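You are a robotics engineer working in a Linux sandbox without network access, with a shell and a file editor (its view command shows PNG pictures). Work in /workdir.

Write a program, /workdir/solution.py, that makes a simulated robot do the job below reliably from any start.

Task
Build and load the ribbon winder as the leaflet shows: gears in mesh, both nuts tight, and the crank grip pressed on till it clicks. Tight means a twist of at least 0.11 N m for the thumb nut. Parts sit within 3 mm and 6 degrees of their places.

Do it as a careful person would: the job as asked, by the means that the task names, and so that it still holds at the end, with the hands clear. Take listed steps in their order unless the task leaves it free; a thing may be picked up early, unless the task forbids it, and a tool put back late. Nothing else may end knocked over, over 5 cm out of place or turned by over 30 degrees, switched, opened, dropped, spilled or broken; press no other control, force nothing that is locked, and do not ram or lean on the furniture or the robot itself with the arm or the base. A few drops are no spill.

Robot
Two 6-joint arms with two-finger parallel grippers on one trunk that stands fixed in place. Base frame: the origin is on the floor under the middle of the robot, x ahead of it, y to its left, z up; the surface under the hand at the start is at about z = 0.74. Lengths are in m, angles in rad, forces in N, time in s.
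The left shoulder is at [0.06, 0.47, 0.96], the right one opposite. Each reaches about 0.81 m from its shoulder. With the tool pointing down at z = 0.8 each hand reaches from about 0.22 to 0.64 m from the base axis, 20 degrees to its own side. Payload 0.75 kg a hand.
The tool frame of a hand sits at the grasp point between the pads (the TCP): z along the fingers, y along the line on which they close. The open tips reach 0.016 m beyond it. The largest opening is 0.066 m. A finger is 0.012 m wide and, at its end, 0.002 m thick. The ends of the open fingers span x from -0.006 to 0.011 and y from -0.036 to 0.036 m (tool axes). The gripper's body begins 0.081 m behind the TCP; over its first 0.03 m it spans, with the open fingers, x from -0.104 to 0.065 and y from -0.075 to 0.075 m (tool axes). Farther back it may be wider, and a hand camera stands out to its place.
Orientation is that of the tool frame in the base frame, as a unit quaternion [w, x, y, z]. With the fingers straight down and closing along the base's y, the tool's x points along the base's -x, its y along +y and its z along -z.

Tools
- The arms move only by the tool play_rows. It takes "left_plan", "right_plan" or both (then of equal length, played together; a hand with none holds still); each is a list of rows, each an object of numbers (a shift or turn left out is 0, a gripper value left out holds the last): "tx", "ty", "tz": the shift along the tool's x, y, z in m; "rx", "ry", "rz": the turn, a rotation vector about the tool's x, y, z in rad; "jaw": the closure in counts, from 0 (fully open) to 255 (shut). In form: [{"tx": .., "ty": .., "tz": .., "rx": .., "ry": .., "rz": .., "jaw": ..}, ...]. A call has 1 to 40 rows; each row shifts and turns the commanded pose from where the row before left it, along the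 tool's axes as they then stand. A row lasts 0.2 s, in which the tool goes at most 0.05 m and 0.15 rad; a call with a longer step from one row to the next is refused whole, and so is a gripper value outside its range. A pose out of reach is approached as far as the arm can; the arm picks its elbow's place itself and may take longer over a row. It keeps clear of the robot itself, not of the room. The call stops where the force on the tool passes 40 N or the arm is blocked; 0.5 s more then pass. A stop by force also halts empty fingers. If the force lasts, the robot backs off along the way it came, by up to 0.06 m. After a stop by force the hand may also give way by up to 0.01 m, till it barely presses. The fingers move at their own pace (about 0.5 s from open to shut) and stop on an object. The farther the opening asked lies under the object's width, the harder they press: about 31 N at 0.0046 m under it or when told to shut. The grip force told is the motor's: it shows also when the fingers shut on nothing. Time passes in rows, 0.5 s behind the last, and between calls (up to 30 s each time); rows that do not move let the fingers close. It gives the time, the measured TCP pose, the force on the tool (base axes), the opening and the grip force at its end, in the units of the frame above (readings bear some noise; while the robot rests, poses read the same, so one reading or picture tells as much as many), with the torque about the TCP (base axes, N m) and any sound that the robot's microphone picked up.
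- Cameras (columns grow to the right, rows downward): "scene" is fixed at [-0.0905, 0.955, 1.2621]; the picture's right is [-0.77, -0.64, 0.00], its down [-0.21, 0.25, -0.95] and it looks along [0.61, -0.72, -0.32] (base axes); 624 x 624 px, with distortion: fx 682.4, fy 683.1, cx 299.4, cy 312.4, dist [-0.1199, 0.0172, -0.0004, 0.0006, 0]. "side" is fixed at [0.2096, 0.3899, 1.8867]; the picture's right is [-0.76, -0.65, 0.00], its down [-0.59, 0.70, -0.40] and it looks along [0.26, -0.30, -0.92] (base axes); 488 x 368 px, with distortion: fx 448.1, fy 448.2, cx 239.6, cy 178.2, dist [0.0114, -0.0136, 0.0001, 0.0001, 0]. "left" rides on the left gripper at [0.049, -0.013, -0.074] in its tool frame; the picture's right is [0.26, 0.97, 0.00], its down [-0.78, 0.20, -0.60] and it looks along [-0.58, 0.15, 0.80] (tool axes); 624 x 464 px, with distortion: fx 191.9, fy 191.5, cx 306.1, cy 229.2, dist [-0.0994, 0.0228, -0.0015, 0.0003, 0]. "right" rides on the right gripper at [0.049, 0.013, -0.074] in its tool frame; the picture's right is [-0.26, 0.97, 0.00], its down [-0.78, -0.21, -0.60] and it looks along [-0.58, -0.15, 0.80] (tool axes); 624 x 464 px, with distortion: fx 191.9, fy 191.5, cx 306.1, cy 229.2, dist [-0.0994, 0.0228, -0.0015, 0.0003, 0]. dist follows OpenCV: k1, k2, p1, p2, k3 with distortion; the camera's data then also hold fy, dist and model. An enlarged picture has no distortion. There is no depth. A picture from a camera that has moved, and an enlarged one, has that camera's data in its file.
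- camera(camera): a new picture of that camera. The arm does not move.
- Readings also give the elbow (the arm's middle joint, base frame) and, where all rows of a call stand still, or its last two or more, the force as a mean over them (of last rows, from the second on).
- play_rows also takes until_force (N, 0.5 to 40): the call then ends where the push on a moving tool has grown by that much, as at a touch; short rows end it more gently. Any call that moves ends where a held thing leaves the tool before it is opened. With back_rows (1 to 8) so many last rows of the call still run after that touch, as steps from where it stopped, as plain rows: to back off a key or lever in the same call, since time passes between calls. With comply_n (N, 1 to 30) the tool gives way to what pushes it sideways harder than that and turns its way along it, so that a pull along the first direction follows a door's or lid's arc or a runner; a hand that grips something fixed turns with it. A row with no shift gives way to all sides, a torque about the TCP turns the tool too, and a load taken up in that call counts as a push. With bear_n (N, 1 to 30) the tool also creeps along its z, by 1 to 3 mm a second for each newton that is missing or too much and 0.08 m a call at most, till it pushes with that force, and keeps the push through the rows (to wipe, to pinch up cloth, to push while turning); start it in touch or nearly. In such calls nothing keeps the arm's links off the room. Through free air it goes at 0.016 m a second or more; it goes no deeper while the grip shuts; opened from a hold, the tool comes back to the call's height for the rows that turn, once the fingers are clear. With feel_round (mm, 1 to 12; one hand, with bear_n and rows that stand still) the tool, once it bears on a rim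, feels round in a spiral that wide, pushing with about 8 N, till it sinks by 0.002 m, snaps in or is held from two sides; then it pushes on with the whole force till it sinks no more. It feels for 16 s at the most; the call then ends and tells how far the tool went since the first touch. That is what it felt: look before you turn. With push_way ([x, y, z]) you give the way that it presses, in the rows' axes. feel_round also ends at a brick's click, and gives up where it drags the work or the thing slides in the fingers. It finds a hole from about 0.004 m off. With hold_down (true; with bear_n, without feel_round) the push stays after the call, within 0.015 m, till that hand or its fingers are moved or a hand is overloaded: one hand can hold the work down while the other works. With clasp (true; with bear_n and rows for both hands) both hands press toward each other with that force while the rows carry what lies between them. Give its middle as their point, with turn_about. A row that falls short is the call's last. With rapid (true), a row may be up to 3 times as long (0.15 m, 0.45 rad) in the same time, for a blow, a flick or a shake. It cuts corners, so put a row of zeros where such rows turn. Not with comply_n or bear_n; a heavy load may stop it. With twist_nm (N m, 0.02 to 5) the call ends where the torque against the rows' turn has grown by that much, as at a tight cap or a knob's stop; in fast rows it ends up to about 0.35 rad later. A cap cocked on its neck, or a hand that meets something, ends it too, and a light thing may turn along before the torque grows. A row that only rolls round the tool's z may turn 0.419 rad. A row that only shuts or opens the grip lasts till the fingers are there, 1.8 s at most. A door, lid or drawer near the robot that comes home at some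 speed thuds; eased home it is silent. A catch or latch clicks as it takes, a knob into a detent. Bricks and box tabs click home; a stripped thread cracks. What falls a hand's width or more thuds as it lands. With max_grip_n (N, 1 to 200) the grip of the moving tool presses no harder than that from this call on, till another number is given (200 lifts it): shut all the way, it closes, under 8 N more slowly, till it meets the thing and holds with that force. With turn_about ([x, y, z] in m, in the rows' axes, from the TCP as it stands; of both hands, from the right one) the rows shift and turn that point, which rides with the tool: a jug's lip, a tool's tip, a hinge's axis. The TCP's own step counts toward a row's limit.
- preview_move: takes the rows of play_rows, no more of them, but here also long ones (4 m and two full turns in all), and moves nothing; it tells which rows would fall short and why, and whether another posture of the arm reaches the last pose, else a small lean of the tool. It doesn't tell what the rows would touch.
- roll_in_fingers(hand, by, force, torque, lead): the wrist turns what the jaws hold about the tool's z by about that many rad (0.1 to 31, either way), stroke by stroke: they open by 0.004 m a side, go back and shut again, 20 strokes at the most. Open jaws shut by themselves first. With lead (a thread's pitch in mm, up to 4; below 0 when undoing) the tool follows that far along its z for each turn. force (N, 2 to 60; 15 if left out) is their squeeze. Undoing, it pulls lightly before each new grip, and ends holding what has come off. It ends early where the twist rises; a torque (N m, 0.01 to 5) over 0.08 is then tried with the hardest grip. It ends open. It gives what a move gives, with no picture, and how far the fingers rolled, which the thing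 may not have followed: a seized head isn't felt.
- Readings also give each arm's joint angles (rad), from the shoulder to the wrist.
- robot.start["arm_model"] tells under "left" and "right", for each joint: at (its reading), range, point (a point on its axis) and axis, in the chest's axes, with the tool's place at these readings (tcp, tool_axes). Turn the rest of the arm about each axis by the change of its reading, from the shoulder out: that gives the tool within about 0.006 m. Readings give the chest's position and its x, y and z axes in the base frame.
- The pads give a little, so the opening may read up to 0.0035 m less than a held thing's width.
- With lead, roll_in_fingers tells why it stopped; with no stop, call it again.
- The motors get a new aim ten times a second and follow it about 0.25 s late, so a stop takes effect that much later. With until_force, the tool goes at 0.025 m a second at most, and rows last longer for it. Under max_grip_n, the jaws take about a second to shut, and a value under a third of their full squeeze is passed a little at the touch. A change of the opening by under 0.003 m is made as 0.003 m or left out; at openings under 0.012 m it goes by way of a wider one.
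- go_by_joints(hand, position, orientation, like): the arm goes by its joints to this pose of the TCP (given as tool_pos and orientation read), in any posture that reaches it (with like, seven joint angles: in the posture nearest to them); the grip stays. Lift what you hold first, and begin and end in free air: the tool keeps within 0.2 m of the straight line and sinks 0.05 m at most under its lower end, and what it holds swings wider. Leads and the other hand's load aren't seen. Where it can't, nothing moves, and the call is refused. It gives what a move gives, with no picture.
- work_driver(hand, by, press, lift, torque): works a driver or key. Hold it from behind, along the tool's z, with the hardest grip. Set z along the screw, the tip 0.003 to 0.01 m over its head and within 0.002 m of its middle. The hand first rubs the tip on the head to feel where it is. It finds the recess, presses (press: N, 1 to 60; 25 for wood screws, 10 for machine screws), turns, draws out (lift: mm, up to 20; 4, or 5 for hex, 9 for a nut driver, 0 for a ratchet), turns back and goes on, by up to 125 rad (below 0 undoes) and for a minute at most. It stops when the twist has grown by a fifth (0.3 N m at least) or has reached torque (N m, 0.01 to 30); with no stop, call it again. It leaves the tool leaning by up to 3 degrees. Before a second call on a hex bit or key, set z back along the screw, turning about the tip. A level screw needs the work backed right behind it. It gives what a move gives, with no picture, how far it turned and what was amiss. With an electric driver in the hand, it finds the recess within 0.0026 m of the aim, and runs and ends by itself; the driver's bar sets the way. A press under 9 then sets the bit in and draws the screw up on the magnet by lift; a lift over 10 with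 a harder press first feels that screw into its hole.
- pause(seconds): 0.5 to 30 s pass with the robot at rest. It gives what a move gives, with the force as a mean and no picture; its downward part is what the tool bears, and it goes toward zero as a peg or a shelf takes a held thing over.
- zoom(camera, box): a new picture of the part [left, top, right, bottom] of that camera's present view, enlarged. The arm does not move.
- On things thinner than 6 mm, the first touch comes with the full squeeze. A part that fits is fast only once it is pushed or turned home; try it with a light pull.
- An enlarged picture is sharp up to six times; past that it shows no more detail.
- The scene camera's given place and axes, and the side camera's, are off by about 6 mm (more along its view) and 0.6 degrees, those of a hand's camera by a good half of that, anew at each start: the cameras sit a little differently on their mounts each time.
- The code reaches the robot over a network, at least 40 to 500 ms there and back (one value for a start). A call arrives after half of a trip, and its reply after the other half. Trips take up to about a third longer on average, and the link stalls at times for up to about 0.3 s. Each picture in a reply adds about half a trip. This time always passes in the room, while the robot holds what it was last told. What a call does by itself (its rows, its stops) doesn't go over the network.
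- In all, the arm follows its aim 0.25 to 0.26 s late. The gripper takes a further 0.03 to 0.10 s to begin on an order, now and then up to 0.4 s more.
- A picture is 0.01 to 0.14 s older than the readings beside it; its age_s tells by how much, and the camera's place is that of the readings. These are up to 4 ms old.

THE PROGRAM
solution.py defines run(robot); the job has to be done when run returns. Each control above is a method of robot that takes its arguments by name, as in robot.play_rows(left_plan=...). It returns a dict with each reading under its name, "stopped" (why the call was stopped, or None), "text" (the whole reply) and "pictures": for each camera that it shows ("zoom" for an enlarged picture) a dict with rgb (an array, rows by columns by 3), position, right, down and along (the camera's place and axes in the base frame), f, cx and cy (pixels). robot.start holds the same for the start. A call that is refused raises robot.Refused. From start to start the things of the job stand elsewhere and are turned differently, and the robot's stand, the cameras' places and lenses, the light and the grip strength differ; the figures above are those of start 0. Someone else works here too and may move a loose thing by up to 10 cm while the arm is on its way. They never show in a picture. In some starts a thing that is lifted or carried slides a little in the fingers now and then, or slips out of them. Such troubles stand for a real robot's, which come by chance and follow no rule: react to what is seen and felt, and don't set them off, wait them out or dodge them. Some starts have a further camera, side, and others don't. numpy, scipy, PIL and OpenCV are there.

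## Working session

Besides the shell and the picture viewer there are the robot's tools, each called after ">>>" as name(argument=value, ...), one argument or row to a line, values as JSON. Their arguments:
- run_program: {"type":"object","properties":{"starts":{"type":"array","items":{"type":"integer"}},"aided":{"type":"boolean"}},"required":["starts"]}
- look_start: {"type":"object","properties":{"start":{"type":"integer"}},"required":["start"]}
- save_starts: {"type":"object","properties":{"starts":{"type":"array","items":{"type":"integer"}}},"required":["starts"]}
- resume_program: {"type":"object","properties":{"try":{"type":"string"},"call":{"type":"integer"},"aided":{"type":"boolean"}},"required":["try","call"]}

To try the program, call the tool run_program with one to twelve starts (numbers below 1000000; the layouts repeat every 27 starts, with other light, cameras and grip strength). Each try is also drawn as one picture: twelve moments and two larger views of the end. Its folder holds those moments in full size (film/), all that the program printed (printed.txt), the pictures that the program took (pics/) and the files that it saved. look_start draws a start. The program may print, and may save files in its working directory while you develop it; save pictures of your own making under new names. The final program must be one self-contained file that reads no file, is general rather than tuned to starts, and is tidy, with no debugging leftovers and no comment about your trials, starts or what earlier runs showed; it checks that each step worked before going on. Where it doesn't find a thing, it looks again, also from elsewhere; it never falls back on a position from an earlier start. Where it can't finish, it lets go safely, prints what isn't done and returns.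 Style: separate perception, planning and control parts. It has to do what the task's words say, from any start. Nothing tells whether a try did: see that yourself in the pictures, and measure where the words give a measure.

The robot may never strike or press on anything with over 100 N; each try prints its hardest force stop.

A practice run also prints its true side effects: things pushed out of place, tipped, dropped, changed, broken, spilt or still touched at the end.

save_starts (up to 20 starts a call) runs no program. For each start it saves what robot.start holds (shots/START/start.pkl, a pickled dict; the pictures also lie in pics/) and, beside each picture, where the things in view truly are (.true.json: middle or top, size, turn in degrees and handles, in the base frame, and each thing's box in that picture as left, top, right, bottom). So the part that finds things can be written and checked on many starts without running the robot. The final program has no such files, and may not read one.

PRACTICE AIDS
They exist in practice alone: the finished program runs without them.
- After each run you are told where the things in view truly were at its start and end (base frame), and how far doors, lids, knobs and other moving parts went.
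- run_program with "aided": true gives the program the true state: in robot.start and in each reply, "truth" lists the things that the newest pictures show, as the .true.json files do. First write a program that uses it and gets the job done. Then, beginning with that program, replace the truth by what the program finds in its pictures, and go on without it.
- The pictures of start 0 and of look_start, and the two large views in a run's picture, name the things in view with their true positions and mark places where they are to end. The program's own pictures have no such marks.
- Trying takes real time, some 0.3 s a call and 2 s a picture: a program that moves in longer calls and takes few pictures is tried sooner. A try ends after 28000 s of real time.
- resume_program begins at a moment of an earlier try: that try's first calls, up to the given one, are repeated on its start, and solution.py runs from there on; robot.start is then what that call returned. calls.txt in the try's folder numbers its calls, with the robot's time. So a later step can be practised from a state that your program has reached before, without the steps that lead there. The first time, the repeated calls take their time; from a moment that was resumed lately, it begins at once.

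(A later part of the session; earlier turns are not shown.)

```bash
cd /workdir && cat src/25_scene.py src/30_view.py src/35_calib.py
```

```text
MAP_AREA = ((0.0, 0.92), (-0.8, 0.8))
SEARCH_AREA = ((0.17, 0.8), (-0.62, 0.58))
NEAR_EDGE = 0.19
MAP_STEP = 1.5 * MM
MAP_CORNER = np.array(MAP_AREA)[:, 0]


def ground_grid(height, step, area):
    xs, ys = (np.arange(low, high, step) for low, high in area)
    return np.dstack([*np.meshgrid(xs, ys, indexing="ij"), np.full((len(xs), len(ys)), height)])


def disc(radius, step):
    return cv2.getStructuringElement(cv2.MORPH_ELLIPSE, (2 * round(radius / step) + 1,) * 2)


class Relief:
    """The height of what stands on the table, at each place."""

    def __init__(self, table):
        self.heights = np.full(np.int32(np.ptp(MAP_AREA, axis=1) / MAP_STEP), table, np.float32)

    def cells(self, points):
        cells = np.clip(np.rint((points[..., :2] - MAP_CORNER) / MAP_STEP), 0, np.array(self.heights.shape) - 1)
        return cells[..., 0].astype(int), cells[..., 1].astype(int)

    def add_slab(self, pose, size):
        corners = apply(pose, np.array(rectangle(*size)[:4]) * MM)
        cv2.fillConvexPoly(self.heights, np.int32(self.cells(corners))[::-1].T.copy(), float(corners[:, 2].mean()))

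    def add_points(self, points):
        np.maximum.at(self.heights, self.cells(points), points[:, 2])

    def under(self, points):
        return self.heights[self.cells(points)]

    def resting(self, shape, pose):
        """The pose, let down or lifted till the shape rests on the relief."""
        points = apply(pose, shape.skin)
        return raised(pose, np.percentile(self.under(points) - points[:, 2], 99))


class Scene:
    """What is known of the things on the table."""

    def __init__(self, boards, base):
        self.boards, self.base = boards, base
        self.table = boards[0][2, 3]
        self.parts = make_kit()

    def holds(self, points, beyond=0.135):
        """Which points lie in the kit's part of the table, at most so far beyond the boards' middles."""
        xs, ys = np.array([board[:2, 3] for board in self.boards]).T
        return ((points[..., 0] > NEAR_EDGE + 0.02) & (points[..., 0] < xs.max() + beyond)
                & (points[..., 1] > ys.min() - 0.27) & (points[..., 1] < ys.max() + 0.25))

    def bodies(self, without=()):
        """Shape and pose of the base and of each part whose place is known."""
        return [(BASE, self.base)] + [(part.shape, part.pose) for part in self.parts
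                                      if part.pose is not None and part not in without]

    def ground(self):
        relief = Relief(self.table)
        relief.add_slab(self.base, PLATE_SIZE)
        for board in self.boards:
            relief.add_slab(board, BOARD_SIZE)
        return relief

    def relief(self, without=()):
        relief = self.ground()
        for shape, pose in self.bodies(without):
            relief.add_points(apply(pose, shape.skin))
        return relief

    def seat(self, part):
        """The pose that the part is to have on the base."""
        x, _, height = np.array(part.post) * MM
        place = np.array([x, 0, height])
        if part.shape is GRIP:
            place += rz(yaw_of(inv(self.base) @ self.parts[0].pose)) @ (PIN_X * MM, 0, 0)
        return self.base @ shift(*place)

    def height(self, part):
        """How high the part is over its seat."""
        return (inv(self.seat(part)) @ part.pose)[2, 3]

    def is_seated(self, part):
        return part.mounted and self.height(part) < 2.5 * MM

    def move_base(self, pose):
        for part in self.parts:
            if part.mounted:
                part.pose = pose @ inv(self.base) @ part.pose
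        self.base = pose

# ======================================================================================
# Perception: pictures and edges
# ======================================================================================

class View:
    """A picture from a hand's camera, with the readings of the moment."""

    def __init__(self, picture, model, reply):
        self.model, self.reply = model, reply
        self.gap = reply[model.side + "_finger_gap"]
        self.image = cv2.GaussianBlur(picture["rgb"].astype(np.float32), (0, 0), 0.6)
        self.size = np.array(self.image.shape[1::-1])
        self.focal = np.array([picture["f"], picture.get("fy", picture["f"])])
        self.centre = np.array([picture["cx"], picture["cy"]]) - 0.5
        self.distortion = np.array(picture.get("dist", np.zeros(5)), float)
        self.finger_depth = None
        self.update()

    def update(self):
        """Takes over the arm's present calibration."""
        self.tool = self.model.true_pose(self.reply)
        self.pose = self.tool @ self.model.mount
        self.eye = self.pose[:3, 3]

    def project(self, points):
        local = (points - self.eye) @ self.pose[:3, :3]
        flat = local[..., :2] / np.maximum(local[..., 2:], np.maximum(1e-4, norm(local)[..., None] / 3))
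        x, y = flat[..., 0], flat[..., 1]
        k1, k2, p1, p2, k3 = self.distortion
        r2 = x * x + y * y
        gain = 1 + r2 * (k1 + r2 * (k2 + r2 * k3))
        return np.stack([x * gain + 2 * p1 * x * y + p2 * (r2 + 2 * x * x),
                         y * gain + 2 * p2 * x * y + p1 * (r2 + 2 * y * y)], -1) * self.focal + self.centre

    def rays(self, pixels):
        """Unit rays through the pixels, in the camera's axes."""
        flat = ((pixels - self.centre) / self.focal).reshape(-1, 1, 2)
        flat = cv2.undistortPointsIter(flat, np.eye(3), self.distortion, None, None, (3, 12, 1e-5))[:, 0]
        return unit(np.c_[flat, np.ones(len(flat))]).reshape(*pixels.shape[:-1], 3)

    def sample(self, pixels, image=None, mode=cv2.INTER_LINEAR):
        image = self.image if image is None else image
        grid = pixels.reshape(len(pixels), -1, 2).astype(np.float32)
        values = cv2.remap(image, grid, None, mode, borderMode=cv2.BORDER_REPLICATE)
        return values.reshape(pixels.shape[:-1] + image.shape[2:])

    def clear(self, pixels, distance):
        """Which pixels lie in the picture with no finger nearer than the distance."""
        if self.finger_depth is None:
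            mount = self.model.mount
            grid = np.dstack(np.meshgrid(*(np.arange(0.0, size + 2, 3) for size in self.size)))
            rays = self.rays(grid) @ mount[:3, :3].T
            depth = np.min([hull.entry(mount[:3, 3], rays, 0.5 * MM) for hull in finger_hulls(self.gap)], 0)
            depth[rays[..., 2] < -0.05] = 0
            self.finger_depth = cv2.erode(np.minimum(depth, 9).astype(np.float32), np.ones((3, 3)))
        inside = np.all((pixels > 2) & (pixels < self.size - 3), -1)
        return inside & (self.sample(pixels / 3, self.finger_depth, cv2.INTER_NEAREST) > distance)

    def sees(self, points):
        return self.clear(self.project(points), norm(points - self.eye))

    def tints(self):
        """Per pixel: the logarithms of green over red and of blue over red, and the brightness."""
        logs = np.log(self.image + 4)
        return np.dstack([logs[..., 1:] - logs[..., :1] - self.model.tint, self.image.max(2)]).astype(np.float32)

    def paint(self, colour):
        """A picture of how much each pixel has of a colour."""
        green, blue, bright = self.tints().transpose(2, 0, 1)
        return {"red": lambda: ramp(green, -0.5, -0.8),
                "yellow": lambda: ramp(green - blue, 0.45, 0.9) * ramp(green, -0.6, -0.45),
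                "blue": lambda: ramp(blue - green, 0.2, 0.4) * ramp(blue, 0.4, 0.7),
                "wood": lambda: ramp(blue, -0.15, -0.25),
                "white": lambda: 2 * np.log(self.image[..., 2] + 20),
                "black": lambda: -np.log(bright + 10)}[colour]()

    def uncovered(self, bodies):
        """A picture that is zero where the bodies show, and one elsewhere."""
        mask = np.ones(self.image.shape[:2], np.float32)
        for shape, pose in bodies:
            for radius, bottom, top, x, y in shape.solids:
                rims = np.vstack([circle(16) * (radius + 1.5 * MM) + [x, y, z] for z in (bottom, top + MM)])
                if (apply(inv(self.pose) @ pose, rims)[:, 2] > 0).all():
                    cv2.fillConvexPoly(mask, cv2.convexHull(np.int32(self.project(apply(pose, rims)))), 0)
        return mask

    def gradients(self):
        soft = cv2.GaussianBlur(np.sqrt(self.image), (0, 0), np.clip(self.focal[0] / 400, 0.6, 2.5))
        return [cv2.Sobel(soft, cv2.CV_32F, *order, scale=np.clip(self.focal[0] / 400, 1, 2.5))
                for order in ((1, 0), (0, 1))]


@dataclass
class Matches:
    """Edge points of a model against the edges found beside them in one picture."""
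    rows: np.ndarray       # pixels that each point moves across its edge, per twist of the model
    misses: np.ndarray     # pixels from each point to the edge found
    weights: np.ndarray    # zero where no edge was found
    pixels: np.ndarray

    def normal_equations(self, tolerance):
        weights = self.weights / (1 + (self.misses / tolerance) ** 2) / tolerance ** 2
        return self.rows.T @ (self.rows * weights[:, None]), self.rows.T @ (weights * self.misses)

    def support(self, tolerance):
        """How many of the points lie on an edge."""
        return np.sum(self.weights * np.exp(-0.5 * (self.misses / tolerance) ** 2))


def shown_edges(view, shape, pose, others=(), behind_fingers=True):
    """The model's edge points that the view shows: places, pixels and edge normals in the picture."""
    points, tangents = shape.edges(apply(inv(pose), view.eye))
    points, tangents = apply(pose, points), tangents @ pose[:3, :3].T
    pixels = view.project(points)
    along = view.project(points + 0.1 * MM * tangents) - pixels
    keep = np.ones(len(points), bool)
    if behind_fingers and len(points):
        keep = view.clear(pixels, norm(points - view.eye) + 3 * MM)
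    for other, place in others:
        keep &= ~other.hides(apply(inv(place), points), apply(inv(place), view.eye), 0.7 * MM)
    return points[keep], pixels[keep], unit(along[keep] @ [[0, 1], [-1, 0]])


def match_edges(view, shape, pose, reach, others=(), region=None, behind_fingers=True):
    """Looks across each shown edge point, so many pixels either way, for the best edge.

    With a region (a picture of values from 0 to 1) only its border counts.
    """
    points, pixels, normals = shown_edges(view, shape, pose, others, behind_fingers)
    if not len(points):
        return Matches(np.zeros((0, 6)), np.zeros(0), np.zeros(0), pixels)
    step = 0.5 if reach < 8 else 1.0
    offsets = np.arange(-reach - 2, reach + 2.01, step)
    line = pixels[:, None] + normals[:, None] * offsets[:, None]
    colours = view.sample(line)
    strength = norm(ndimage.gaussian_filter1d(colours, 0.6 / step, 1, order=1, mode="nearest")) / step
    contrast = strength / (2 * np.sqrt(colours.mean(2) + 8))
    merit = np.sqrt(contrast) * np.exp(-0.5 * (offsets / (0.7 * reach)) ** 2)
    merit[:, 1:-1] *= (strength[:, 1:-1] >= strength[:, :-2]) & (strength[:, 1:-1] >= strength[:, 2:])
    merit[:, abs(offsets) > reach] = 0
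    if behind_fingers:
        merit *= view.clear(line, norm(points - view.eye)[:, None] + 3 * MM)
    if region is not None:
        drop = view.sample(line - 2 * normals[:, None], region) - view.sample(line + 2 * normals[:, None], region)
        merit *= drop ** 2 * (drop > 0.3)
    index, best = np.arange(len(points)), np.clip(merit.argmax(1), 1, len(offsets) - 2)
    before, peak, after = (strength[index, best + side] for side in (-1, 0, 1))
    misses = offsets[best] + step * np.clip((after - before) / (2 * (2 * peak - before - after) + 1e-6), -1, 1)
    weights = (merit[index, best] > 0) * np.clip((contrast[index, best] - 0.1) / 0.4, 0, 1)
    moved = view.project(points[:, None] + 0.1 * MM * np.eye(3)) - pixels[:, None]
    slopes = np.einsum("nij,nj->ni", moved, normals) / (0.1 * MM)
    return Matches(np.c_[np.cross(points - pose[:3, 3], slopes), slopes], misses, weights, pixels)


# ======================================================================================
# Perception: calibration of the arms on the fingers, the two boards and the base plate
# ======================================================================================

TABLE_GUESS = 0.74
WORK_AREA = ((0.2, 0.76), (-0.58, 0.52))
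WOOD_TINT = np.array([-0.15, -0.41])
ERROR_SPREAD = np.r_[np.array([1, 1, 1, 3, 3, 5]) * DEG, [0.35 * DEG] * 3, np.array([4, 3, 6]) * MM]
READING_SPREAD = np.r_[[0.05 * DEG] * 3, [0.25 * MM] * 3]


def balance_white(model, views):
    """Finds the camera's colour cast from the wood, which fills most of the work area."""
    grid = ground_grid(TABLE_GUESS, 0.01, ((0.24, 0.42), (-0.5, 0.5)))
    model.tint = np.zeros(2)
    wood = np.vstack([view.sample(view.project(grid), view.tints())[view.sees(grid)] for view in views])
    unclipped = wood[:, 2] <= max(245, np.percentile(wood[:, 2], 20))
    model.tint = np.median(wood[unclipped, :2], 0) - WOOD_TINT


def surface_regions(view):
    """Pictures of how much each pixel looks like the grey boards and like the teal plate."""
    green, blue, bright = view.tints().transpose(2, 0, 1)
    teal = ramp(green, 0.15, 0.3) * ramp(blue - green, 0.3, 0.2)
    return {BOARD: ramp(blue, -0.26, -0.14) * ramp(green, 0.25, 0.12) * ramp(bright, 55, 80), PLATE: teal}


def finger_outline(gap):
    paths = []
    for sign in (1, -1):
        tip, near, far = (finger_ridges(back, gap, sign) / MM for back in (0, 0.022, 0.03))
        trim = np.array([0.6, 0, 0])
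        paths += [path[::sign] for path in ([near[2], tip[2]], [tip[1] - trim, tip[0] + trim], [tip[0], far[0]])]
    return Shape(paths=paths, step=1.0)


def mount_rows(view, point):
    """The twist about the point that the camera gets from each error of its mount."""
    axes = view.tool[:3, :3]
    return np.block([[axes, np.zeros((3, 3))], [np.cross(axes.T, point - view.eye).T, axes]])


def finger_equations(view, reach):
    """Normal equations for the camera's mount, from the outline of the open fingers."""
    bright = view.image.max(2)
    _, labels = cv2.connectedComponents((bright > 0.6 * np.median(bright[:40])).astype(np.uint8), connectivity=4)
    fingers = (labels != 1 + np.bincount(labels[:40].ravel())[1:].argmax()).astype(np.float32)
    matches = match_edges(view, finger_outline(view.gap), view.tool, reach, region=fingers, behind_fingers=False)
    matrix, vector = matches.normal_equations(max(0.4, reach / 4))
    rows = -mount_rows(view, view.tool[:3, 3])
    return rows.T @ matrix @ rows, rows.T @ vector, matches.support(1.0) / len(matches.misses)


def calibrate_mount(view):
    """Fits the camera's mount to a picture of the open fingers; True if it fits."""
    prior = np.diag(ERROR_SPREAD[6:] ** -2)
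    for reach in (60, 50, 40, 25, 15, 8, 5, 3, 3, 3):
        matrix, vector, share = finger_equations(view, reach)
        view.model.errors[6:] += np.linalg.solve(matrix + prior, vector - prior @ view.model.errors[6:])
        view.update()
    return share > 0.7


def guess_slab(views, regions, shape, size, yaws, side=0):
    """The rough pose of a board or of the plate, from where the views show its colour."""
    step = 0.005
    grid = ground_grid(TABLE_GUESS + size[2] * MM, step, WORK_AREA)
    votes, total = np.zeros((2,) + grid.shape[:2])
    for view, region in zip(views, regions):
        weight = view.sees(grid) / norm(grid - view.eye) ** 3
        votes += weight * view.sample(view.project(grid), region[shape])
        total += weight
    evidence = ((2 * votes - total) / (total + 1e-6)).astype(np.float32)
    offsets = ground_grid(0, step, ((-0.2, 0.2 + step / 2),) * 2)
    best = []
    for yaw in yaws:
        inside = np.all(abs(offsets @ rz(yaw))[..., :2] < np.array(size[:2]) * MM / 2, -1)
        score = cv2.filter2D(evidence, -1, inside.astype(np.float32), borderType=cv2.BORDER_CONSTANT) / inside.sum()
        score[grid[..., 1] * side < 0] = -1
        best.append((score.max(), yaw, *grid.reshape(-1, 3)[score.argmax(), :2]))
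    _, yaw, x, y = max(best)
    return frame(rz(yaw), (x, y, TABLE_GUESS))


def loosened(matrix, vector, spread):
    """Normal equations of a twist that is itself uncertain by the spread."""
    gain = np.linalg.inv(np.eye(6) + matrix * spread ** 2)
    return gain @ matrix, gain @ vector


def calibrate_arms(models, finger_views, views):
    """Fits both arms' errors and the poses of the boards and the plate to the survey.

    Gives these poses (gear board, spool board, plate), each with its origin on the table.
    """
    regions = [surface_regions(view) for view in views]
    shapes = (BOARD, BOARD, PLATE)
    poses = [guess_slab(views, regions, BOARD, BOARD_SIZE, np.arange(-24, 25, 4) * DEG, side) for side in (-1, 1)]
    poses.append(guess_slab(views, regions, PLATE, PLATE_SIZE, np.arange(0, 180, 6) * DEG))
    first = {model: 12 * index for index, model in enumerate(models)}
    spread = np.r_[ERROR_SPREAD, ERROR_SPREAD, [0.5, 0.1, 0.1] * 3, 0.01]
    for reach in (30, 30, 25, 20, 15, 10, 7, 5, 3, 3, 2, 2):
        matrix = np.diag(spread ** -2.0)
        vector = -matrix @ np.r_[models[0].errors, models[1].errors, np.zeros(9), poses[0][2, 3] - TABLE_GUESS]
        for view in finger_views:
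            part = slice(first[view.model] + 6, first[view.model] + 12)
            own_matrix, own_vector, _ = finger_equations(view, 3)
            matrix[part, part] += own_matrix
            vector[part] += own_vector
        found = dict.fromkeys(models, 0)
        for (view, region), (index, pose) in itertools.product(zip(views, regions), enumerate(poses)):
            matches = match_edges(view, shapes[index], pose, reach, region=region[shapes[index]])
            found[view.model] += matches.support(0.7)
            model, origin = view.model, pose[:3, 3]
            rows = np.zeros((6, 34))
            rows[:, first[model]:first[model] + 12] = -np.c_[
                model.screws(model.read_joints(view.reply) + model.offsets, origin), mount_rows(view, origin)]
            rows[[2, 3, 4, 5], [24 + 3 * index, 25 + 3 * index, 26 + 3 * index, 33]] = 1
            own_matrix, own_vector = loosened(*matches.normal_equations(max(0.4, reach / 4)), READING_SPREAD)
            matrix += rows.T @ own_matrix @ rows
            vector += rows.T @ own_vector
        change = np.linalg.solve(matrix, vector)
        for model in models:
            model.errors += change[first[model]:first[model] + 12]
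        poses = [twisted(pose, np.r_[0, 0, change[24 + 3 * index:27 + 3 * index], change[33]])
                 for index, pose in enumerate(poses)]
        for view in finger_views + views:
            view.update()
    if min(found.values()) < 200:
        raise Trouble("the arms could not be calibrated on the boards")
    return poses
```

```bash
cd /workdir && cat src/40_fit.py
```

```text
# ======================================================================================
# Perception: poses of things
# ======================================================================================

def spread_of(turn=0.0, lean=0.0, side=0.0, height=0.0):
    """How far a pose may be off, in degrees and millimetres, as a twist in base axes."""
    return np.maximum([lean * DEG, lean * DEG, turn * DEG, side * MM, side * MM, height * MM], 1e-7)


def pixels_per_metre(view, pose):
    return view.focal[0] / norm(pose[:3, 3] - view.eye)


def refine(views, shape, guess, spread, reaches, others=(), regions=None):
    """Fits a pose to the edges in the views, looking so many millimetres round the model each time."""
    pose = guess
    for reach in reaches:
        matrix = np.diag(spread ** -2.0)
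        vector = matrix @ twist_between(pose, guess)
        for view, region in zip(views, regions or itertools.repeat(None)):
            pixels = max(1.5, reach * MM * pixels_per_metre(view, pose))
            matches = match_edges(view, shape, pose, pixels, others, region)
            own_matrix, own_vector = matches.normal_equations(max(0.6, pixels / 3))
            matrix, vector = matrix + own_matrix / 3, vector + own_vector / 3
        pose = twisted(pose, np.linalg.solve(matrix, vector))
    return pose


def edge_count(views, shape, pose, others=()):
    """How many of the model's edge points lie on edges, and how many should."""
    found = shown = 0
    for view in views:
        pixels = max(0.6, 0.25 * MM * pixels_per_metre(view, pose))
        matches = match_edges(view, shape, pose, 3 * pixels, others)
        found, shown = found + matches.support(pixels), shown + len(matches.misses)
    return found, shown


def slide(views, shape, pose, radius, others=(), step=MM):
    """The pose moved over the table to where the most edges agree with it, and that agreement."""
    offsets = ground_grid(0, step, ((-radius, radius + step / 2),) * 2).reshape(-1, 3)
    merit = np.zeros(len(offsets))
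    for view in views:
        points, _, normals = shown_edges(view, shape, pose, others)
        if len(points):
            pixels = view.project(points + offsets[:, None])
            across = sum(view.sample(pixels, gradient) * normal[:, None]
                         for gradient, normal in zip(view.gradients, normals.T))
            merit += (np.minimum(norm(across) / 3, 1) - 0.35).sum(1)
    return shift(*offsets[merit.argmax()]) @ pose, merit.max()


def colour_spots(views, scene, part, count):
    """The likeliest places of a part's colour that no known thing accounts for, each with its strength.

    Beyond the boards only places amid bare wood count, so that the leaflet's drawings do not.
    """
    step, (radius, height) = 0.003, np.array(part.blob) * MM
    grid = ground_grid(0, step, SEARCH_AREA)
    grid[..., 2] = scene.ground().under(grid) + height
    total, wood, weights = np.zeros((3,) + grid.shape[:2], np.float32)
    for view in views:
        pixels, distance = view.project(grid), norm(grid - view.eye)
        weight = view.clear(pixels, distance) * view.sample(pixels, view.uncovered(scene.bodies([part])))
        weight = weight * (view.eye[2] - grid[..., 2]).clip(0) ** 2 / distance ** 4
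        total += weight * view.sample(pixels, view.paint(part.colour))
        wood += weight * view.sample(pixels, view.paint("wood"))
        weights += weight
    seen = np.float32(weights > 0.5)
    mean = seen * total / (weights + 1e-9)
    inner, outer, wide = (disc(size, step).astype(np.float32) for size in (radius, 0.006, radius + 0.035))
    around = cv2.filter2D(mean, -1, outer) / (cv2.filter2D(seen, -1, outer) + 1e-3)
    around[cv2.filter2D(seen, -1, outer) < 3] = np.nan
    ring = [np.roll(around, cell, (0, 1)) for cell in np.rint(circle(12)[:, :2] * (radius + 0.012) / step).astype(int)]
    level = np.sort(np.nan_to_num(ring, nan=-9), 0)[-4]
    cover = cv2.filter2D(seen, -1, inner)
    strength = (cv2.filter2D(mean, -1, inner) - level * cover) / inner.sum() * (level > -9) * (cover > 0.5 * inner.sum())
    amid_wood = cv2.filter2D(wood / (weights + 1e-9), -1, wide) > 0.5 * wide.sum()
    strength *= scene.holds(grid) | scene.holds(grid, 0.25) & amid_wood
    spots = []
    for _ in range(count):
        best = np.unravel_index(strength.argmax(), strength.shape)
        spots.append((grid[best], strength[best]))
        strength[norm(grid[..., :2] - grid[best][:2]) < 1.5 * radius + 0.005] = 0
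    return spots


def nearest_views(views, point, count):
    shown = [view for view in views if view.sees(point[None])[0]]
    return sorted(shown, key=lambda view: norm(point - view.eye) / view.focal[0])[:count]


def attitudes(leans, spacing):
    """Turns of a part that lean its axis by each of the angles to all sides; all in degrees."""
    return [rz(yaw) @ ry(lean * DEG) for lean in leans
            for yaw in np.linspace(0, 2 * np.pi, max(1, round(360 * np.sin(lean * DEG) / spacing)), endpoint=False)]


def turned_to_pin(views, gear, others=()):
    """The large gear's pose, turned about its axis till the pin's edges agree with those on the gear's smooth face."""
    merits = []
    turns = [gear @ frame(rz(angle)) for angle in np.arange(0, 360, 2) * DEG]
    for pose in turns:
        merits.append(0)
        for view in views:
            points, pixels, normals = shown_edges(view, PIN, pose @ shift(PIN_X * MM, 0, 0), [(HUB, gear), *others])
            local, eye = apply(inv(gear), points), apply(inv(gear), view.eye)
            behind = norm((local + (local - eye) * (local[:, 2:] - 8 * MM) / (eye[2] - local[:, 2:]))[:, :2])
            on_face = behind < 25.5 * MM
            if on_face.any():
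                across = sum(view.sample(pixels[on_face], gradient) * normal[:, None]
                             for gradient, normal in zip(view.gradients, normals[on_face].T))
                merits[-1] += (np.minimum(norm(across) / 1.5, 1) - 0.45).sum()
    return turns[np.argmax(merits)]


class Patch:
    """The largest patch of a part's colour that a view shows within a radius of a point."""

    def __init__(self, view, colour, others, point, radius):
        self.view, self.rays = view, np.zeros((0, 3))
        self.tolerance = max(0.25 * MM, 0.6 / pixels_per_metre(view, shift(*point)))
        pixels = np.dstack(np.meshgrid(*(np.arange(0.0, size) for size in view.size)))
        free = np.float32(view.uncovered(others) * view.clear(pixels, 1))
        labels = np.float32(cv2.connectedComponents(np.uint8(view.paint(colour) * free > 0.5))[1])
        ball = point + radius * np.vstack([BALL * share for share in np.linspace(0, 1, 9)])
        near = np.int32(view.sample(view.project(ball), labels, cv2.INTER_NEAREST))
        if near.any():
            patch = np.uint8(labels == np.bincount(near[near > 0]).argmax())
            border = max(cv2.findContours(patch, cv2.RETR_EXTERNAL, cv2.CHAIN_APPROX_NONE)[0], key=len)[:, 0]
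            self.room = cv2.fillPoly(1 - free, [border], 1)
            outward = unit((np.roll(border, -2, 0) - np.roll(border, 2, 0)) @ [[0, 1], [-1, 0]])
            edge = (border + outward * view.focal[0] / 430)[view.sample(border + 3 * outward, free) > 0.9]
            if len(edge) > 10:
                self.rays = view.rays(edge[::len(edge) // 70 + 1]) @ view.pose[:3, :3].T

    def misses(self, shape, pose):
        """How far the patch's outline lies from the shape's, in tolerances."""
        return shape.passing(apply(inv(pose), self.view.eye), self.rays @ pose[:3, :3]) / self.tolerance

    def agreement(self, shape, pose):
        """From 0 to 1, how well the shape fills the patch and stays inside it."""
        inside = self.view.sample(self.view.project(apply(pose, shape.skin)), self.room).mean()
        return np.exp(-0.5 * self.misses(shape, pose) ** 2).mean() * inside


def fit_silhouette(view, scene, part, centre, radius):
    """The resting pose in which a turned part's silhouette is its patch of colour, and how well they agree."""
    ground, shape, centred = scene.relief([part]), part.shape, shift(*-part.middle)
    patch = Patch(view, part.colour, [body for body in scene.bodies([part]) if body[0] is not BASE], centre, radius)
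    if not len(patch.rays):
        return shift(*centre), 0
    skin = shape.skin[::5]
    halves = skin[:, 2] < part.middle[2], skin[:, 2] >= part.middle[2]

    def errors(twist, start, weights):
        pose = twisted(start, twist) @ centred
        points = apply(pose, skin)
        first, second = ((points[half, 2] - ground.under(points[half])).min() / MM for half in halves)
        unpropped = (first - second) * (abs(pose[2, 2]) < 0.85)
        return np.r_[patch.misses(shape, pose), np.repeat([min(first, second), unpropped], weights)]

    sight = patch.rays.mean(0)
    middles = [view.eye + sight * (scene.table + height * MM - view.eye[2]) / sight[2] for height in (7, 14, 21, 28)]
    starts = [frame(turn, middle) for turn in attitudes((0, 65, 89, 115), 30) for middle in middles]
    starts = sorted(starts, key=lambda start: np.minimum(abs(errors(np.zeros(6), start, 1)), 12).sum())[:3]
    poses = []
    for start in starts + [start @ frame(ry(np.pi)) for start in starts]:
        twist = np.zeros(6)
        for loss, scale, weights in (("soft_l1", 3, 2), ("cauchy", 1.5, (4, 20))):
            twist = optimize.least_squares(errors, twist, args=(start, weights), loss=loss, f_scale=scale,
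                                           x_scale=spread_of(1, 1, 0.4, 0.4), max_nfev=12).x
        poses.append(twisted(start, twist) @ centred)
    return max(((pose, patch.agreement(shape, pose)) for pose in poses), key=lambda fit: fit[1])


def fit_edges(views, scene, part, centre, radius, turns, loose=False):
    """The best resting pose of the part near the centre, and the share of its edges that are seen.

    A loose fit lets the part lean freely, also on other things.
    """
    ground = scene.relief([part]) if loose else scene.ground()
    others = [body for body in scene.bodies([part]) if norm(body[1][:3, 3] - centre) < 0.2]
    guesses = [ground.resting(part.shape, frame(turn, centre - turn @ part.middle)) for turn in turns]
    if loose:
        sight = (centre - views[0].eye) / (centre - views[0].eye)[2] - UP
        guesses = [shift(*sight * (apply(guess, part.middle) - centre)[2]) @ guess for guess in guesses]
    slid = sorted((slide(views, part.shape, guess, radius, others, max(MM, radius / 6)) for guess in guesses),
                  key=lambda result: -result[1])
    fits = []
    for pose, _ in slid[:12]:
        if loose:
            for spread, reach in ((spread_of(15, 15, 8, 8), 4), (spread_of(5, 5, 4, 4), 2)):
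                pose = refine(views, part.shape, pose, spread, np.geomspace(reach, 0.45, 7), others)
        else:
            pose = refine(views, part.shape, ground.resting(part.shape, pose), spread_of(10, 0.3, 4, 1),
                          np.geomspace(2.5, 0.45, 6), others)
        found, shown = edge_count(views, part.shape, pose, others)
        fits.append((found - 0.35 * shown, found / (shown + 10), pose))
    _, share, pose = max(fits, key=lambda fit: fit[0])
    return turned_to_pin(views, pose, others) if part.shape is LARGE_GEAR else pose, share


def fit_part(views, scene, part, centre, radius, enough):
    """The part's pose near the centre and how well it fits; leaning poses are tried if flat ones are not good enough."""
    if part.shape is GRIP:
        pose, share = fit_silhouette(views[0], scene, part, centre, radius + 0.005)
        if lean_of(pose) < 20 * DEG and share > 0:
            return fit_edges(views, scene, part, apply(pose, part.middle), 4 * MM, [np.eye(3)])
        return pose, share
    flipped = [] if part.shape in (CORE, ROLL) else [180]
    pose, share = fit_edges(views, scene, part, centre, radius, attitudes([0] + flipped * (part.shape is NUT), 1))
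    if share < enough:
        leans = [0, 25, 50, 70, 90] + [110, 130, 155, 180] * len(flipped)
        fits = []
        for _ in range(2):
            fits.append(fit_edges(views, scene, part, centre, 1.3 * radius, attitudes(leans, 28), loose=True))
            centre = apply(fits[-1][0], part.middle)
        other, better = max(fits, key=lambda fit: fit[1])
        if better > share + 0.06:
            return other, better
    return pose, share


def find_part(views, scene, part):
    """Searches the views for a part; gives its rough pose, or None."""
    best = (0.55, None)
    for enough in (0, 0.55):
        for spot, strength in colour_spots(views, scene, part, 4 if enough == 0 else 2):
            near = nearest_views(views, spot, 3)
            if near and strength > 0.04:
                pose, share = fit_part(near, scene, part, spot, 0.008, enough)
                best = max(best, (min(strength, 0.35) + share, pose), key=lambda found: found[0])
                if share > 0.55:
                    return best[1]
        if best[1] is not None:
            break
    return best[1]


def read_scene(views, boards, plate):
    """The scene with the base turned the right way and with each part that the views show."""
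    turned = (plate @ frame(rz(yaw)) for yaw in (0, np.pi))
    scene = Scene(boards, max(turned, key=lambda pose: edge_count(views, BASE, pose)[0]))
    for part in sorted(scene.parts, key=lambda part: -part.blob[0]):
        part.pose = find_part(views, scene, part)
    return scene


def examine(views, scene, part):
    """The part's exact pose from close pictures of its supposed place; None if it isn't there."""
    if part.mounted:
        pose, share = fit_on_post(views[0], scene, part)
        return pose if share > 0.35 else None
    pose, share = fit_part(views, scene, part, part.centre, 0.009, 0.6)
    note("examine", part.name, round(share, 2), pose)
    return pose if share > 0.42 else None


def fit_held(view, part, held):
    """The pose of a held part in the tool's frame, and the share of its edges that are seen."""
    shape = squashed_core(view.gap, held[1]) if part.shape is CORE else part.shape

    def fitted(guess, reach):
        spread = spread_of(1, 1.5 * reach, reach, 0.7 * reach)
        pose = refine([view], shape, view.tool @ guess, spread, np.geomspace(reach, 0.4, 7))
        found, shown = edge_count([view], shape, pose)
        return inv(view.tool) @ pose, found / (shown + 10)

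    first = fitted(held, 1.5)
    if first[1] > 0.55:
        return first
    down, pivot = -UP @ view.tool[:3, :3], shift(*PINCH)
    slid = [shift(*(down * drop * MM)) @ pivot @ frame(ry(turn * DEG)) @ inv(pivot) @ held
            for drop in (-3, 0, 3, 6, 10, 14) for turn in (0, -12, 12, -25, 25)]
    best = max((fitted(guess, 3) for guess in slid), key=lambda fit: fit[1])
    return best if best[1] > first[1] + 0.05 else first


def fit_on_post(view, scene, part):
    """The pose of a part that is somewhere on its post, and the share of its edges that are seen."""
    seat, others = scene.seat(part), [body for body in scene.bodies([part]) if body[0] is not BASE]
    guesses = [slide([view], part.shape, raised(seat, height), 0.4 * MM, others, 0.4 * MM)
               for height in np.arange(-2 * MM, part.rise + 2 * MM, MM)]
    pose = refine([view], part.shape, max(guesses, key=lambda guess: guess[1])[0], spread_of(0, 1, 0.1, 2),
                  np.geomspace(1.2, 0.4, 5), others)
    found, shown = edge_count([view], part.shape, pose, others)
    return turned_to_pin([view], pose) if part.shape is LARGE_GEAR else pose, found / (shown + 10)


def fit_nut(view, scene, nut):
    """The pose of a nut on its stud, which may have been pushed aside, and the share of its edges that are seen."""
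    others, fits = [body for body in scene.bodies([nut]) if body[0] is not BASE], []
    for height in (-3 * MM, 0, 3 * MM):
        guess, _ = slide([view], NUT, raised(nut.pose, height), 0.012, others)
        pose = refine([view], NUT, guess, spread_of(0, 0.5, 3, 3), np.geomspace(2, 0.4, 7), others)
        found, shown = edge_count([view], NUT, pose, others)
        fits.append((pose, found / (shown + 10)))
    return max(fits, key=lambda fit: fit[1])


def fit_pin(views, scene, gear):
    """The pose of the mounted large gear, turned exactly as its pin shows."""
    others = [body for body in scene.bodies([gear]) if body[0] is not BASE]
    return turned_to_pin(views, gear.pose, others)


def fit_base(views, scene, guess):
    """The base's pose near a guess, and the share of its edges that are seen."""
    shape, others = BASE, []
    for part in scene.parts:
        if part.mounted and part.shape in (LARGE_GEAR, SMALL_GEAR, SPINDLE, FLANGE):
            shape = shape.joined(part.shape, inv(scene.base) @ part.pose)
        elif part.pose is not None and norm(part.centre - guess[:3, 3]) < 0.3:
            others.append((part.shape, guess @ inv(scene.base) @ part.pose if part.mounted else part.pose))
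    fits = []
    for start in (guess, slide(views, shape, guess, 0.008, others)[0]):
        pose = refine(views, shape, start, spread_of(1.5, 0.3, 2.5, 1.5), np.geomspace(2.5, 0.4, 8), others)
        found, shown = edge_count(views, shape, pose, others)
        fits.append((pose, found / (shown + 10)))
    return max(fits, key=lambda fit: fit[1])


def find_base(views, scene):
    """Like fit_base, for a base that may have been moved or turned a good way."""
    regions = [surface_regions(view) for view in views]
    level = frame(rz(yaw_of(scene.base)), (*scene.base[:2, 3], scene.table))
    guesses = [level @ frame(rz(turn * DEG)) for turn in (0, -20, 20)]
    anywhere = guess_slab(views, regions, PLATE, PLATE_SIZE, np.arange(0, 180, 6) * DEG)
    anywhere[2, 3] = scene.table
    fits = []
    for guess in guesses + [anywhere, anywhere @ frame(rz(np.pi))]:
        guess = refine(views, PLATE, guess, spread_of(20, 0, 30, 0), np.geomspace(25, 1.5, 9),
                       regions=[region[PLATE] for region in regions])
        fits.append(fit_base(views, scene, guess))
    return max(fits, key=lambda fit: fit[1])
```

```bash
cd /workdir && cat src/50_plan.py
```

```text
# ======================================================================================
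# Planning
# ======================================================================================

MARGINS = (0.012, 0.006, 0.003, 0.0015)
OPENING = 0.016
RELEASE = 0.008
UPRIGHT_REACH = 0.565
TRUNK_FRONT = 0.165
SPARE_PINCHES = {NUT: [(24.5, 8.5), (24.5, 11)], GRIP: [(12.4, 23), (13, 10)], SMALL_GEAR: [(38, 4)],
                 SPINDLE: [(57, 23.5)], FLANGE: [(57, 1.5)]}
SPINS = [frame(rz(angle)) for angle in np.arange(-180, 180, 12) * DEG]


def hand_pose(point, yaw, tilt=0.0):
    """The tool with its fingertips about the point, tilted outward along the heading."""
    axes = rz(yaw) @ ry(np.pi - tilt)
    return frame(axes, np.asarray(point) - axes @ PINCH)


def between(start, end, share):
    return twisted(start, twist_between(start, end) * share)


@functools.cache
def gripper_skin(millimetres):
    """Points all over the gripper at that opening, in the tool frame."""
    fingers = [hull.skin(step) for hull, step in zip(finger_hulls(millimetres * MM), (1.5 * MM, 4 * MM) * 2)]
    return np.vstack(fingers + [hull.skin(5 * MM) for hull in BODY_HULLS]).astype(np.float32)


class Room:
    """Tells how near a pose brings the gripper, coming from above, to what a relief holds."""

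    def __init__(self, relief, margins=MARGINS):
        self.relief, self.top = relief, relief.heights.max()
        self.grown = {margin: cv2.dilate(relief.heights, disc(margin, MAP_STEP)) for margin in margins}

    def clearance(self, pose, gap, load=np.zeros((0, 3)), headroom=1.2 * MM):
        points = apply(pose, np.vstack([gripper_skin(round(min(gap, FULL_GAP) / MM)), load]))
        points = points[points[:, 2] < self.top + headroom]
        cells = self.relief.cells(points)
        return next((margin for margin, heights in self.grown.items()
                     if (points[:, 2] > heights[cells] + headroom).all()), 0)


def strain(model, pose, lift=0.07):
    """How awkward the arm's posture is at the pose and above it; infinite where it can't get there."""
    if apply(pose, BODY_HULLS[0].corners)[:, 0].min() < TRUNK_FRONT:
        return np.inf
    worst = 0
    for height in (0, lift):
        q = model.inverse(raised(pose, height))
        if q is None or (abs(q - model.offsets - USED_RANGE.mean(1)) > np.ptp(USED_RANGE, axis=1) / 2).any():
            return np.inf
        worst = max(worst, 8 * max(0, 0.95 - q[2]) ** 2 + 0.15 * q[5] ** 2 + 0.5 * q[3] ** 2 + 4 * max(0, 0.5 - q[4])
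                    + 20 * max(0, q[1] - 1.12))
    return worst


def pose_cost(model, room, pose, gap, own=None):
    """The cost of having the open gripper at the pose: posture, tilt and nearness to things."""
    tilt = np.arccos(np.clip(-pose[2, 2], -1, 1))
    if tilt > 56 * DEG or abs(pose[2, 1]) > 0.5:
        return np.inf
    cost = strain(model, pose) + tilt ** 2 + 8 * pose[2, 1] ** 2
    if cost == np.inf or own and not (own.clearance(pose, gap) and own.clearance(pose, gap - OPENING + RELEASE)):
        return np.inf
    clearance = room.clearance(pose, gap)
    return cost + 0.005 / clearance if clearance else np.inf


@dataclass
class Take:
    """How one arm takes a part."""
    cost: float
    model: ArmModel
    pose: np.ndarray       # the tool's
    swung: np.ndarray      # the part's, once the fingers are shut
    grasp: np.ndarray      # the tool's in the part's frame, but for a turn about the part's axis
    width: float
    opening: float


@dataclass
class Move:
    """How a part is taken, and the pose in which it is put down."""
    cost: float
    take: Take
    goal: np.ndarray
    staging: bool = False

    @property
    def put(self):
        return self.goal @ self.take.grasp


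def grasps(part, staging):
    """Ways to pinch a part, each as the tool's pose in the part's frame, the width pinched and a cost."""
    if part.shape is NUT and not staging:
        return [(hand_pose((-PINCH[0], 0, (part.pinch[1] - 1.5) * MM), 0), part.pinch[0] * MM, 0)]
    tilts = [0, 10, 20, 30, 40, 45, 50] if lean_of(part.pose) < 10 * DEG else range(-180, 180, 5)
    ways = []
    for cost, (width, height) in enumerate([part.pinch] + SPARE_PINCHES.get(part.shape, []) * staging):
        for tilt in tilts:
            depth = 4 if cost else 1.5
            if part.shape is GRIP:
                depth = np.interp(abs(abs(tilt) - 90), (0, 20, 50), (4.8, 3.7, 2.4))
            ways.append((hand_pose(height * MM * UP, 0, tilt * DEG) @ shift(0, 0, depth * MM), width * MM, cost))
    if part.shape is GRIP and staging:
        across = frame(rot((np.pi / 2, 0, 0)), part.middle)
        ways += [(across @ hand_pose(-3 * MM * UP, yaw), 2 * part.middle[2], 1) for yaw in (0, np.pi)]
    return ways


def plan_takes(scene, models, part, staging, skew=0, slack=0):
    """The ways to take a part, cheapest first.

    With a skew, the closing fingers swing it round by that angle. They may come to rest the slack too high.
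    """
    sunk = slack + np.clip((scene.ground().resting(part.shape, part.pose) - part.pose)[2, 3], 0, 3 * MM)
    pose, alone = raised(part.pose, sunk), Relief(0)
    alone.add_points(apply(pose, part.shape.skin))
    room, own = Room(scene.relief([part])), Room(alone, MARGINS[-1:])
    takes = []
    for grasp, width, extra in grasps(part, staging):
        opening = (width + 0.01 * abs(np.sin(skew))) / np.cos(skew) + OPENING
        tips = [pose @ spin @ grasp @ shift(*PINCH) for spin in SPINS]
        tools = [frame(rz(skew) @ tip[:3, :3], tip[:3, 3]) @ shift(*-PINCH) for tip in tips]
        for model in models if opening < FULL_GAP or not skew else ():
            costs = [pose_cost(model, room, tool, opening, own) for tool in tools]
            if min(costs) < np.inf:
                tool, spin = raised(tools[np.argmin(costs)], -sunk), SPINS[np.argmin(costs)]
                takes.append(Take(min(costs) + extra, model, tool, tool @ inv(spin @ grasp), grasp, width, opening))
    return sorted(takes, key=lambda take: take.cost)


def cheapest_put(model, room, grasp, gap, goals):
    """The cost and the part's pose for the best of the goals, each a pose with a cost of its own."""
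    poses = [(goal @ spin, extra) for goal, extra in goals for spin in SPINS]
    return min(((extra + pose_cost(model, room, pose @ grasp, gap), pose) for pose, extra in poses),
               key=lambda put: put[0], default=(np.inf, None))


def plan_move(room, takes, goals):
    """The cheapest way to bring a part to one of the goals by one of the takes, or None."""
    best = Move(np.inf, None, None)
    for take in takes:
        if take.cost + min((extra for _, extra in goals), default=np.inf) < best.cost:
            cost, goal = cheapest_put(take.model, room, take.grasp, take.width + OPENING, goals)
            best = min(best, Move(take.cost + cost, take, goal), key=lambda move: move.cost)
    return best if best.take else None


def plan_put(scene, model, part, held, width, tiers):
    """The tool's pose and the part's for bringing a held part to a goal of the first list that has one in reach."""
    room = Room(scene.relief([part]))
    for goals in tiers:
        cost, goal = cheapest_put(model, room, inv(held), width + OPENING, goals)
        if cost < np.inf:
            return goal @ inv(held), goal
    raise Trouble(f"the {part.name} cannot be put down as it is held")


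def aligned(tool, held, goal):
    """The tool's pose, changed as little as can be, that puts the held part's origin and axis at the goal's."""
    axes = tool[:3, :3] @ held[:3, :3]
    return frame(turn_onto(axes[:, 2], goal[:3, 2]) @ axes, goal[:3, 3]) @ inv(held)


def plan_look(scene, models, point):
    """An arm and a pose of its tool from which its camera sees the point well."""
    room = Room(scene.relief())
    options = [(model, hand_pose(point + height * UP, bearing(point - model.shoulder), tilt * DEG) @ shift(0, 0, -back))
               for model in models for height in (0.03, 0.06) for tilt in (0, 15, 30, 45) for back in (0.01, 0.05)]
    costs = [pose_cost(model, room, pose, FULL_GAP) + 20 * norm(pose[:3, 3] - point) for model, pose in options]
    if min(costs) == np.inf:
        raise Trouble("a thing lies out of reach")
    model, pose = options[np.argmin(costs)]
    return model.side, pose


def staging_spots(scene, models, part, keep_out):
    """A few free, flat places, each with a cost for how unhandy it is for the right arm."""
    ground, patch = scene.ground(), disc(0.045, MAP_STEP)
    rough = cv2.dilate(scene.relief([part]).heights, patch) - cv2.erode(ground.heights, patch)
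    spots = ground_grid(0, 0.015, ((0.3, 0.6), (-0.5, 0.45))).reshape(-1, 3)
    spots[:, 2] = ground.under(spots)
    spots = spots[(rough[ground.cells(spots)] < MM) & scene.holds(spots) & ~plate_covers(scene.base, spots, 0.05)]
    spots = spots[~keep_out(spots, 0.05)]
    away = norm((spots - models[0].shoulder)[:, :2])
    costs = 8 * abs(away - 0.47) + 30 * np.maximum(away - 0.53, 0) + 2 * norm((spots - scene.base[:3, 3])[:, :2])
    chosen = []
    for index in np.argsort(costs):
        if all(norm(spots[index] - other) > 0.1 for other, _ in chosen):
            chosen.append((spots[index], costs[index]))
    return chosen


def staging_tiers(scene, models, part, keep_out):
    """Lists of goals on free places: upright, then leaning so that the part falls upright, then on its side,
    then further over.

    A goal on its side also costs what it then takes to pick the part up for standing it up.
    """
    spots, ground, room = staging_spots(scene, models, part, keep_out), scene.ground(), Room(scene.relief([part]))

    def leaning(lean, some):
        return [(raised(ground.resting(part.shape, frame(turn, spot) @ shift(*-part.middle)), MM * (lean > 0)), cost)
                for turn in attitudes([lean], 30) for spot, cost in some]

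    def next_cost(goal):
        tools = [goal @ hand_pose(part.pinch[1] * MM * UP, spin, tilt * DEG) for spin in (0, np.pi) for tilt in (-40, 50)]
        return min(pose_cost(model, room, tool, part.pinch[0] * MM + OPENING) for model in models for tool in tools)

    yield leaning(0, spots[:3])
    yield leaning(0, spots[3:])
    for lean in range(20, part.rights_from + 1, 15):
        yield leaning(lean, spots[:2])
    if part.shape in (GRIP, NUT):
        for some in (spots[:2], spots[2:6]):
            yield [(goal, cost + next_cost(goal)) for goal, cost in leaning(89, some)]
    for lean in range(105, 181, 15):
        yield leaning(lean, spots[:2])


def plan_staging(scene, models, part, keep_out):
    """A move that leaves the part handier than it is, or None."""
    room = Room(scene.relief([part]))
    skews = [(0,), (20, -20), (40, -40), (55, -55)] if part.shape is GRIP else [(0,)]
    for slack, some in itertools.product((0, 2.5 * MM), skews):
        takes = [take for skew in some for take in plan_takes(scene, models, part, True, skew * DEG, slack)]
        for goals in staging_tiers(scene, models, part, keep_out) if takes else ():
            move = plan_move(room, takes, goals)
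            if move:
                move.staging = True
                return move
    return None


def plan_fetch(scene, models, part):
    """The move that brings the part to its seat or, failing that, to a handier place; None if there is neither.

    The grip is stood up first, so that the hand can press it straight down.
    """
    lying = part.shape is GRIP and lean_of(part.pose) > 20 * DEG
    takes = [] if lying else plan_takes(scene, models, part, False)
    return (plan_move(Room(scene.relief([part])), takes, [(scene.seat(part), 0)])
            or plan_staging(scene, models, part, nowhere))


def nowhere(points, margin):
    return np.zeros(len(points), bool)


def plate_covers(pose, points, margin):
    local = apply(inv(pose), points)[..., :2]
    return norm(np.maximum(abs(local) - np.array(PLATE_SIZE[:2]) * MM / 2, 0)) < margin


def base_in_reach(models, base, slack=0.0):
    """Whether the right hand reaches both studs from straight above, and the left its posts at a slant."""
    posts = apply(base, np.array([[x, 0, 0] for x in (CRANK_X, SPINDLE_X, SUPPLY_X)]) * MM)
    right, left = (norm((posts - model.shoulder)[:, :2]) for model in models)
    return right[:2].max() < UPRIGHT_REACH - 0.01 + slack and left[1:].max() < 0.68 + slack


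def plan_drag(scene, models):
    """Poses of the base along the way to where the hands reach its posts, clear of the boards."""
    rims = np.vstack([apply(board, BOARD.points) for board in scene.boards])
    corners = np.array(rectangle(*PLATE_SIZE)) * MM
    start, ways = scene.base, []
    for x, y in ground_grid(0, 0.01, ((0.27, 0.46), (-0.16, 0.08))).reshape(-1, 3)[:, :2]:
        end = frame(start[:3, :3], (x, y, start[2, 3]))
        if base_in_reach(models, end) and apply(end, corners)[:, 0].min() > NEAR_EDGE + 0.02:
            for bend in (0, 0.5, 1):
                knee = frame(start[:3, :3], start[:3, 3] + (bend * (x - start[0, 3]), 0, 0))
                way = [between(a, b, share) for a, b in ((start, knee), (knee, end)) for share in (0.25, 0.5, 0.75, 1)]
                tight = sum(plate_covers(pose, rims, margin).any() / margin
                            for pose in way[1:] if pose[0, 3] < start[0, 3] - 0.01 for margin in (0.002, 0.012, 0.03))
                ways.append((norm(end[:3, 3] - start[:3, 3]) + 0.01 * bend + 0.0003 * tight, way))
    if not ways:
        raise Trouble("there is no place for the base within reach")
    return min(ways, key=lambda way: way[0])[1]


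def plan_towing_grasp(scene, models):
    """The arm and the tool's pose for pulling the base by its tall shaft, as low as can be."""
    room = Room(scene.relief())
    shaft = apply(scene.base, (SPINDLE_X * MM, 0, 0))
    options = []
    for model, height, turn, tilt in itertools.product(models, (36, 44, 52, 62), range(-30, 31, 10), range(0, 51, 5)):
        heading = bearing(shaft - model.shoulder) + turn * DEG
        pose = hand_pose(shaft + height * MM * UP, heading, tilt * DEG) @ shift(0, 0, 8 * MM)
        options.append((pose_cost(model, room, pose, 0.024) + height / 15 + (turn / 30) ** 2, model.side, pose))
    cost, side, pose = min(options, key=lambda option: option[0])
    if cost == np.inf:
        raise Trouble("the base is out of reach")
    return side, pose


def towing_pose(model, grasp, start, base):
    """The tool's pose, from its grasp of the base at the start, when the base has come to a new pose."""
    shaft = (SPINDLE_X * MM, 0, 0)
    turn = bearing(apply(base, shaft) - model.shoulder) - bearing(apply(start, shaft) - model.shoulder)
    return shift(*apply(base, shaft)[:2], 0) @ frame(rz(turn)) @ shift(*-apply(start, shaft)[:2], 0) @ grasp


def eased(count):
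    """Shares of a way for so many rows at full speed, with a gentle start and end."""
    steps = np.r_[0.4, np.ones(max(0, count - 1)), 0.5, 0.2] if count > 1 else np.array([0.7, 0.3])
    return np.cumsum(steps) / steps.sum()


def joints_for(model, pose):
    q = model.inverse(pose)
    if q is None:
        raise Trouble(f"the {model.side} arm cannot reach that far")
    return q


def joints_toward(model, pose):
    """Joint angles for the pose or, where the arm would be all but stretched, for one nearer the shoulder."""
    wrist = pose[:3, 3] - HAND * pose[:3, 2] - model.shoulder
    excess = norm(wrist[:2]) - np.sqrt(0.6035 ** 2 - wrist[2] ** 2)
    return joints_for(model, shift(*(-max(0, excess) * unit(wrist[:2])), 0) @ pose)


def straight_path(model, start, end, step):
    """Joint angles, row by row, that take the tool straight from one pose to another."""
    whole = twist_between(start, end)
    count = int(max(norm(whole[3:]) / step, norm(whole[:3]) / (5 * step))) + 1
    return [joints_toward(model, between(start, end, share)) for share in eased(count)]


def swing_path(model, start, end):
    """Joint angles, row by row, that turn evenly while the fingertips change their height evenly."""
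    first, last = joints_toward(model, start), joints_toward(model, end)
    heights = apply(start, PINCH)[2], apply(end, PINCH)[2]
    rough = [model.forward(q) for q in np.linspace(first, last, 9)]
    lengths = sum(norm(twist_between(a, b).reshape(2, 3)) for a, b in itertools.pairwise(rough))
    path = []
    for share in eased(int(max(lengths / [0.12, 0.035])) + 1):
        q = first + (last - first) * share
        passed = model.forward(q)
        level = joints_toward(model, raised(passed, np.interp(share, (0, 1), heights) - apply(passed, PINCH)[2]))
        path.append(q if abs(level - q).max() > 0.5 else level)
    return path


def plan_travel(model, room, start, end, gap, load=np.zeros((0, 3))):
    """A path up from one pose, across as low as is safe, and down to another."""
    tips = apply(start, PINCH)[2], apply(end, PINCH)[2]
    for level in min(tips) + np.arange(0, 0.2, 0.015):
        up, over = (raised(pose, max(0, level - tip)) for pose, tip in zip((start, end), tips))
        across = swing_path(model, up, over)
        poses = [model.forward(q) for a, b in itertools.pairwise(across) for q in (a, (a + b) / 2)]
        if all(room.clearance(pose, gap, load, 0.012) == MARGINS[0] for pose in poses):
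            return ((straight_path(model, start, up, 0.015) if level > tips[0] else []) + across
                    + (straight_path(model, over, end, 0.015) if level > tips[1] else []))
    raise Trouble("there is no free way for the arm")
```

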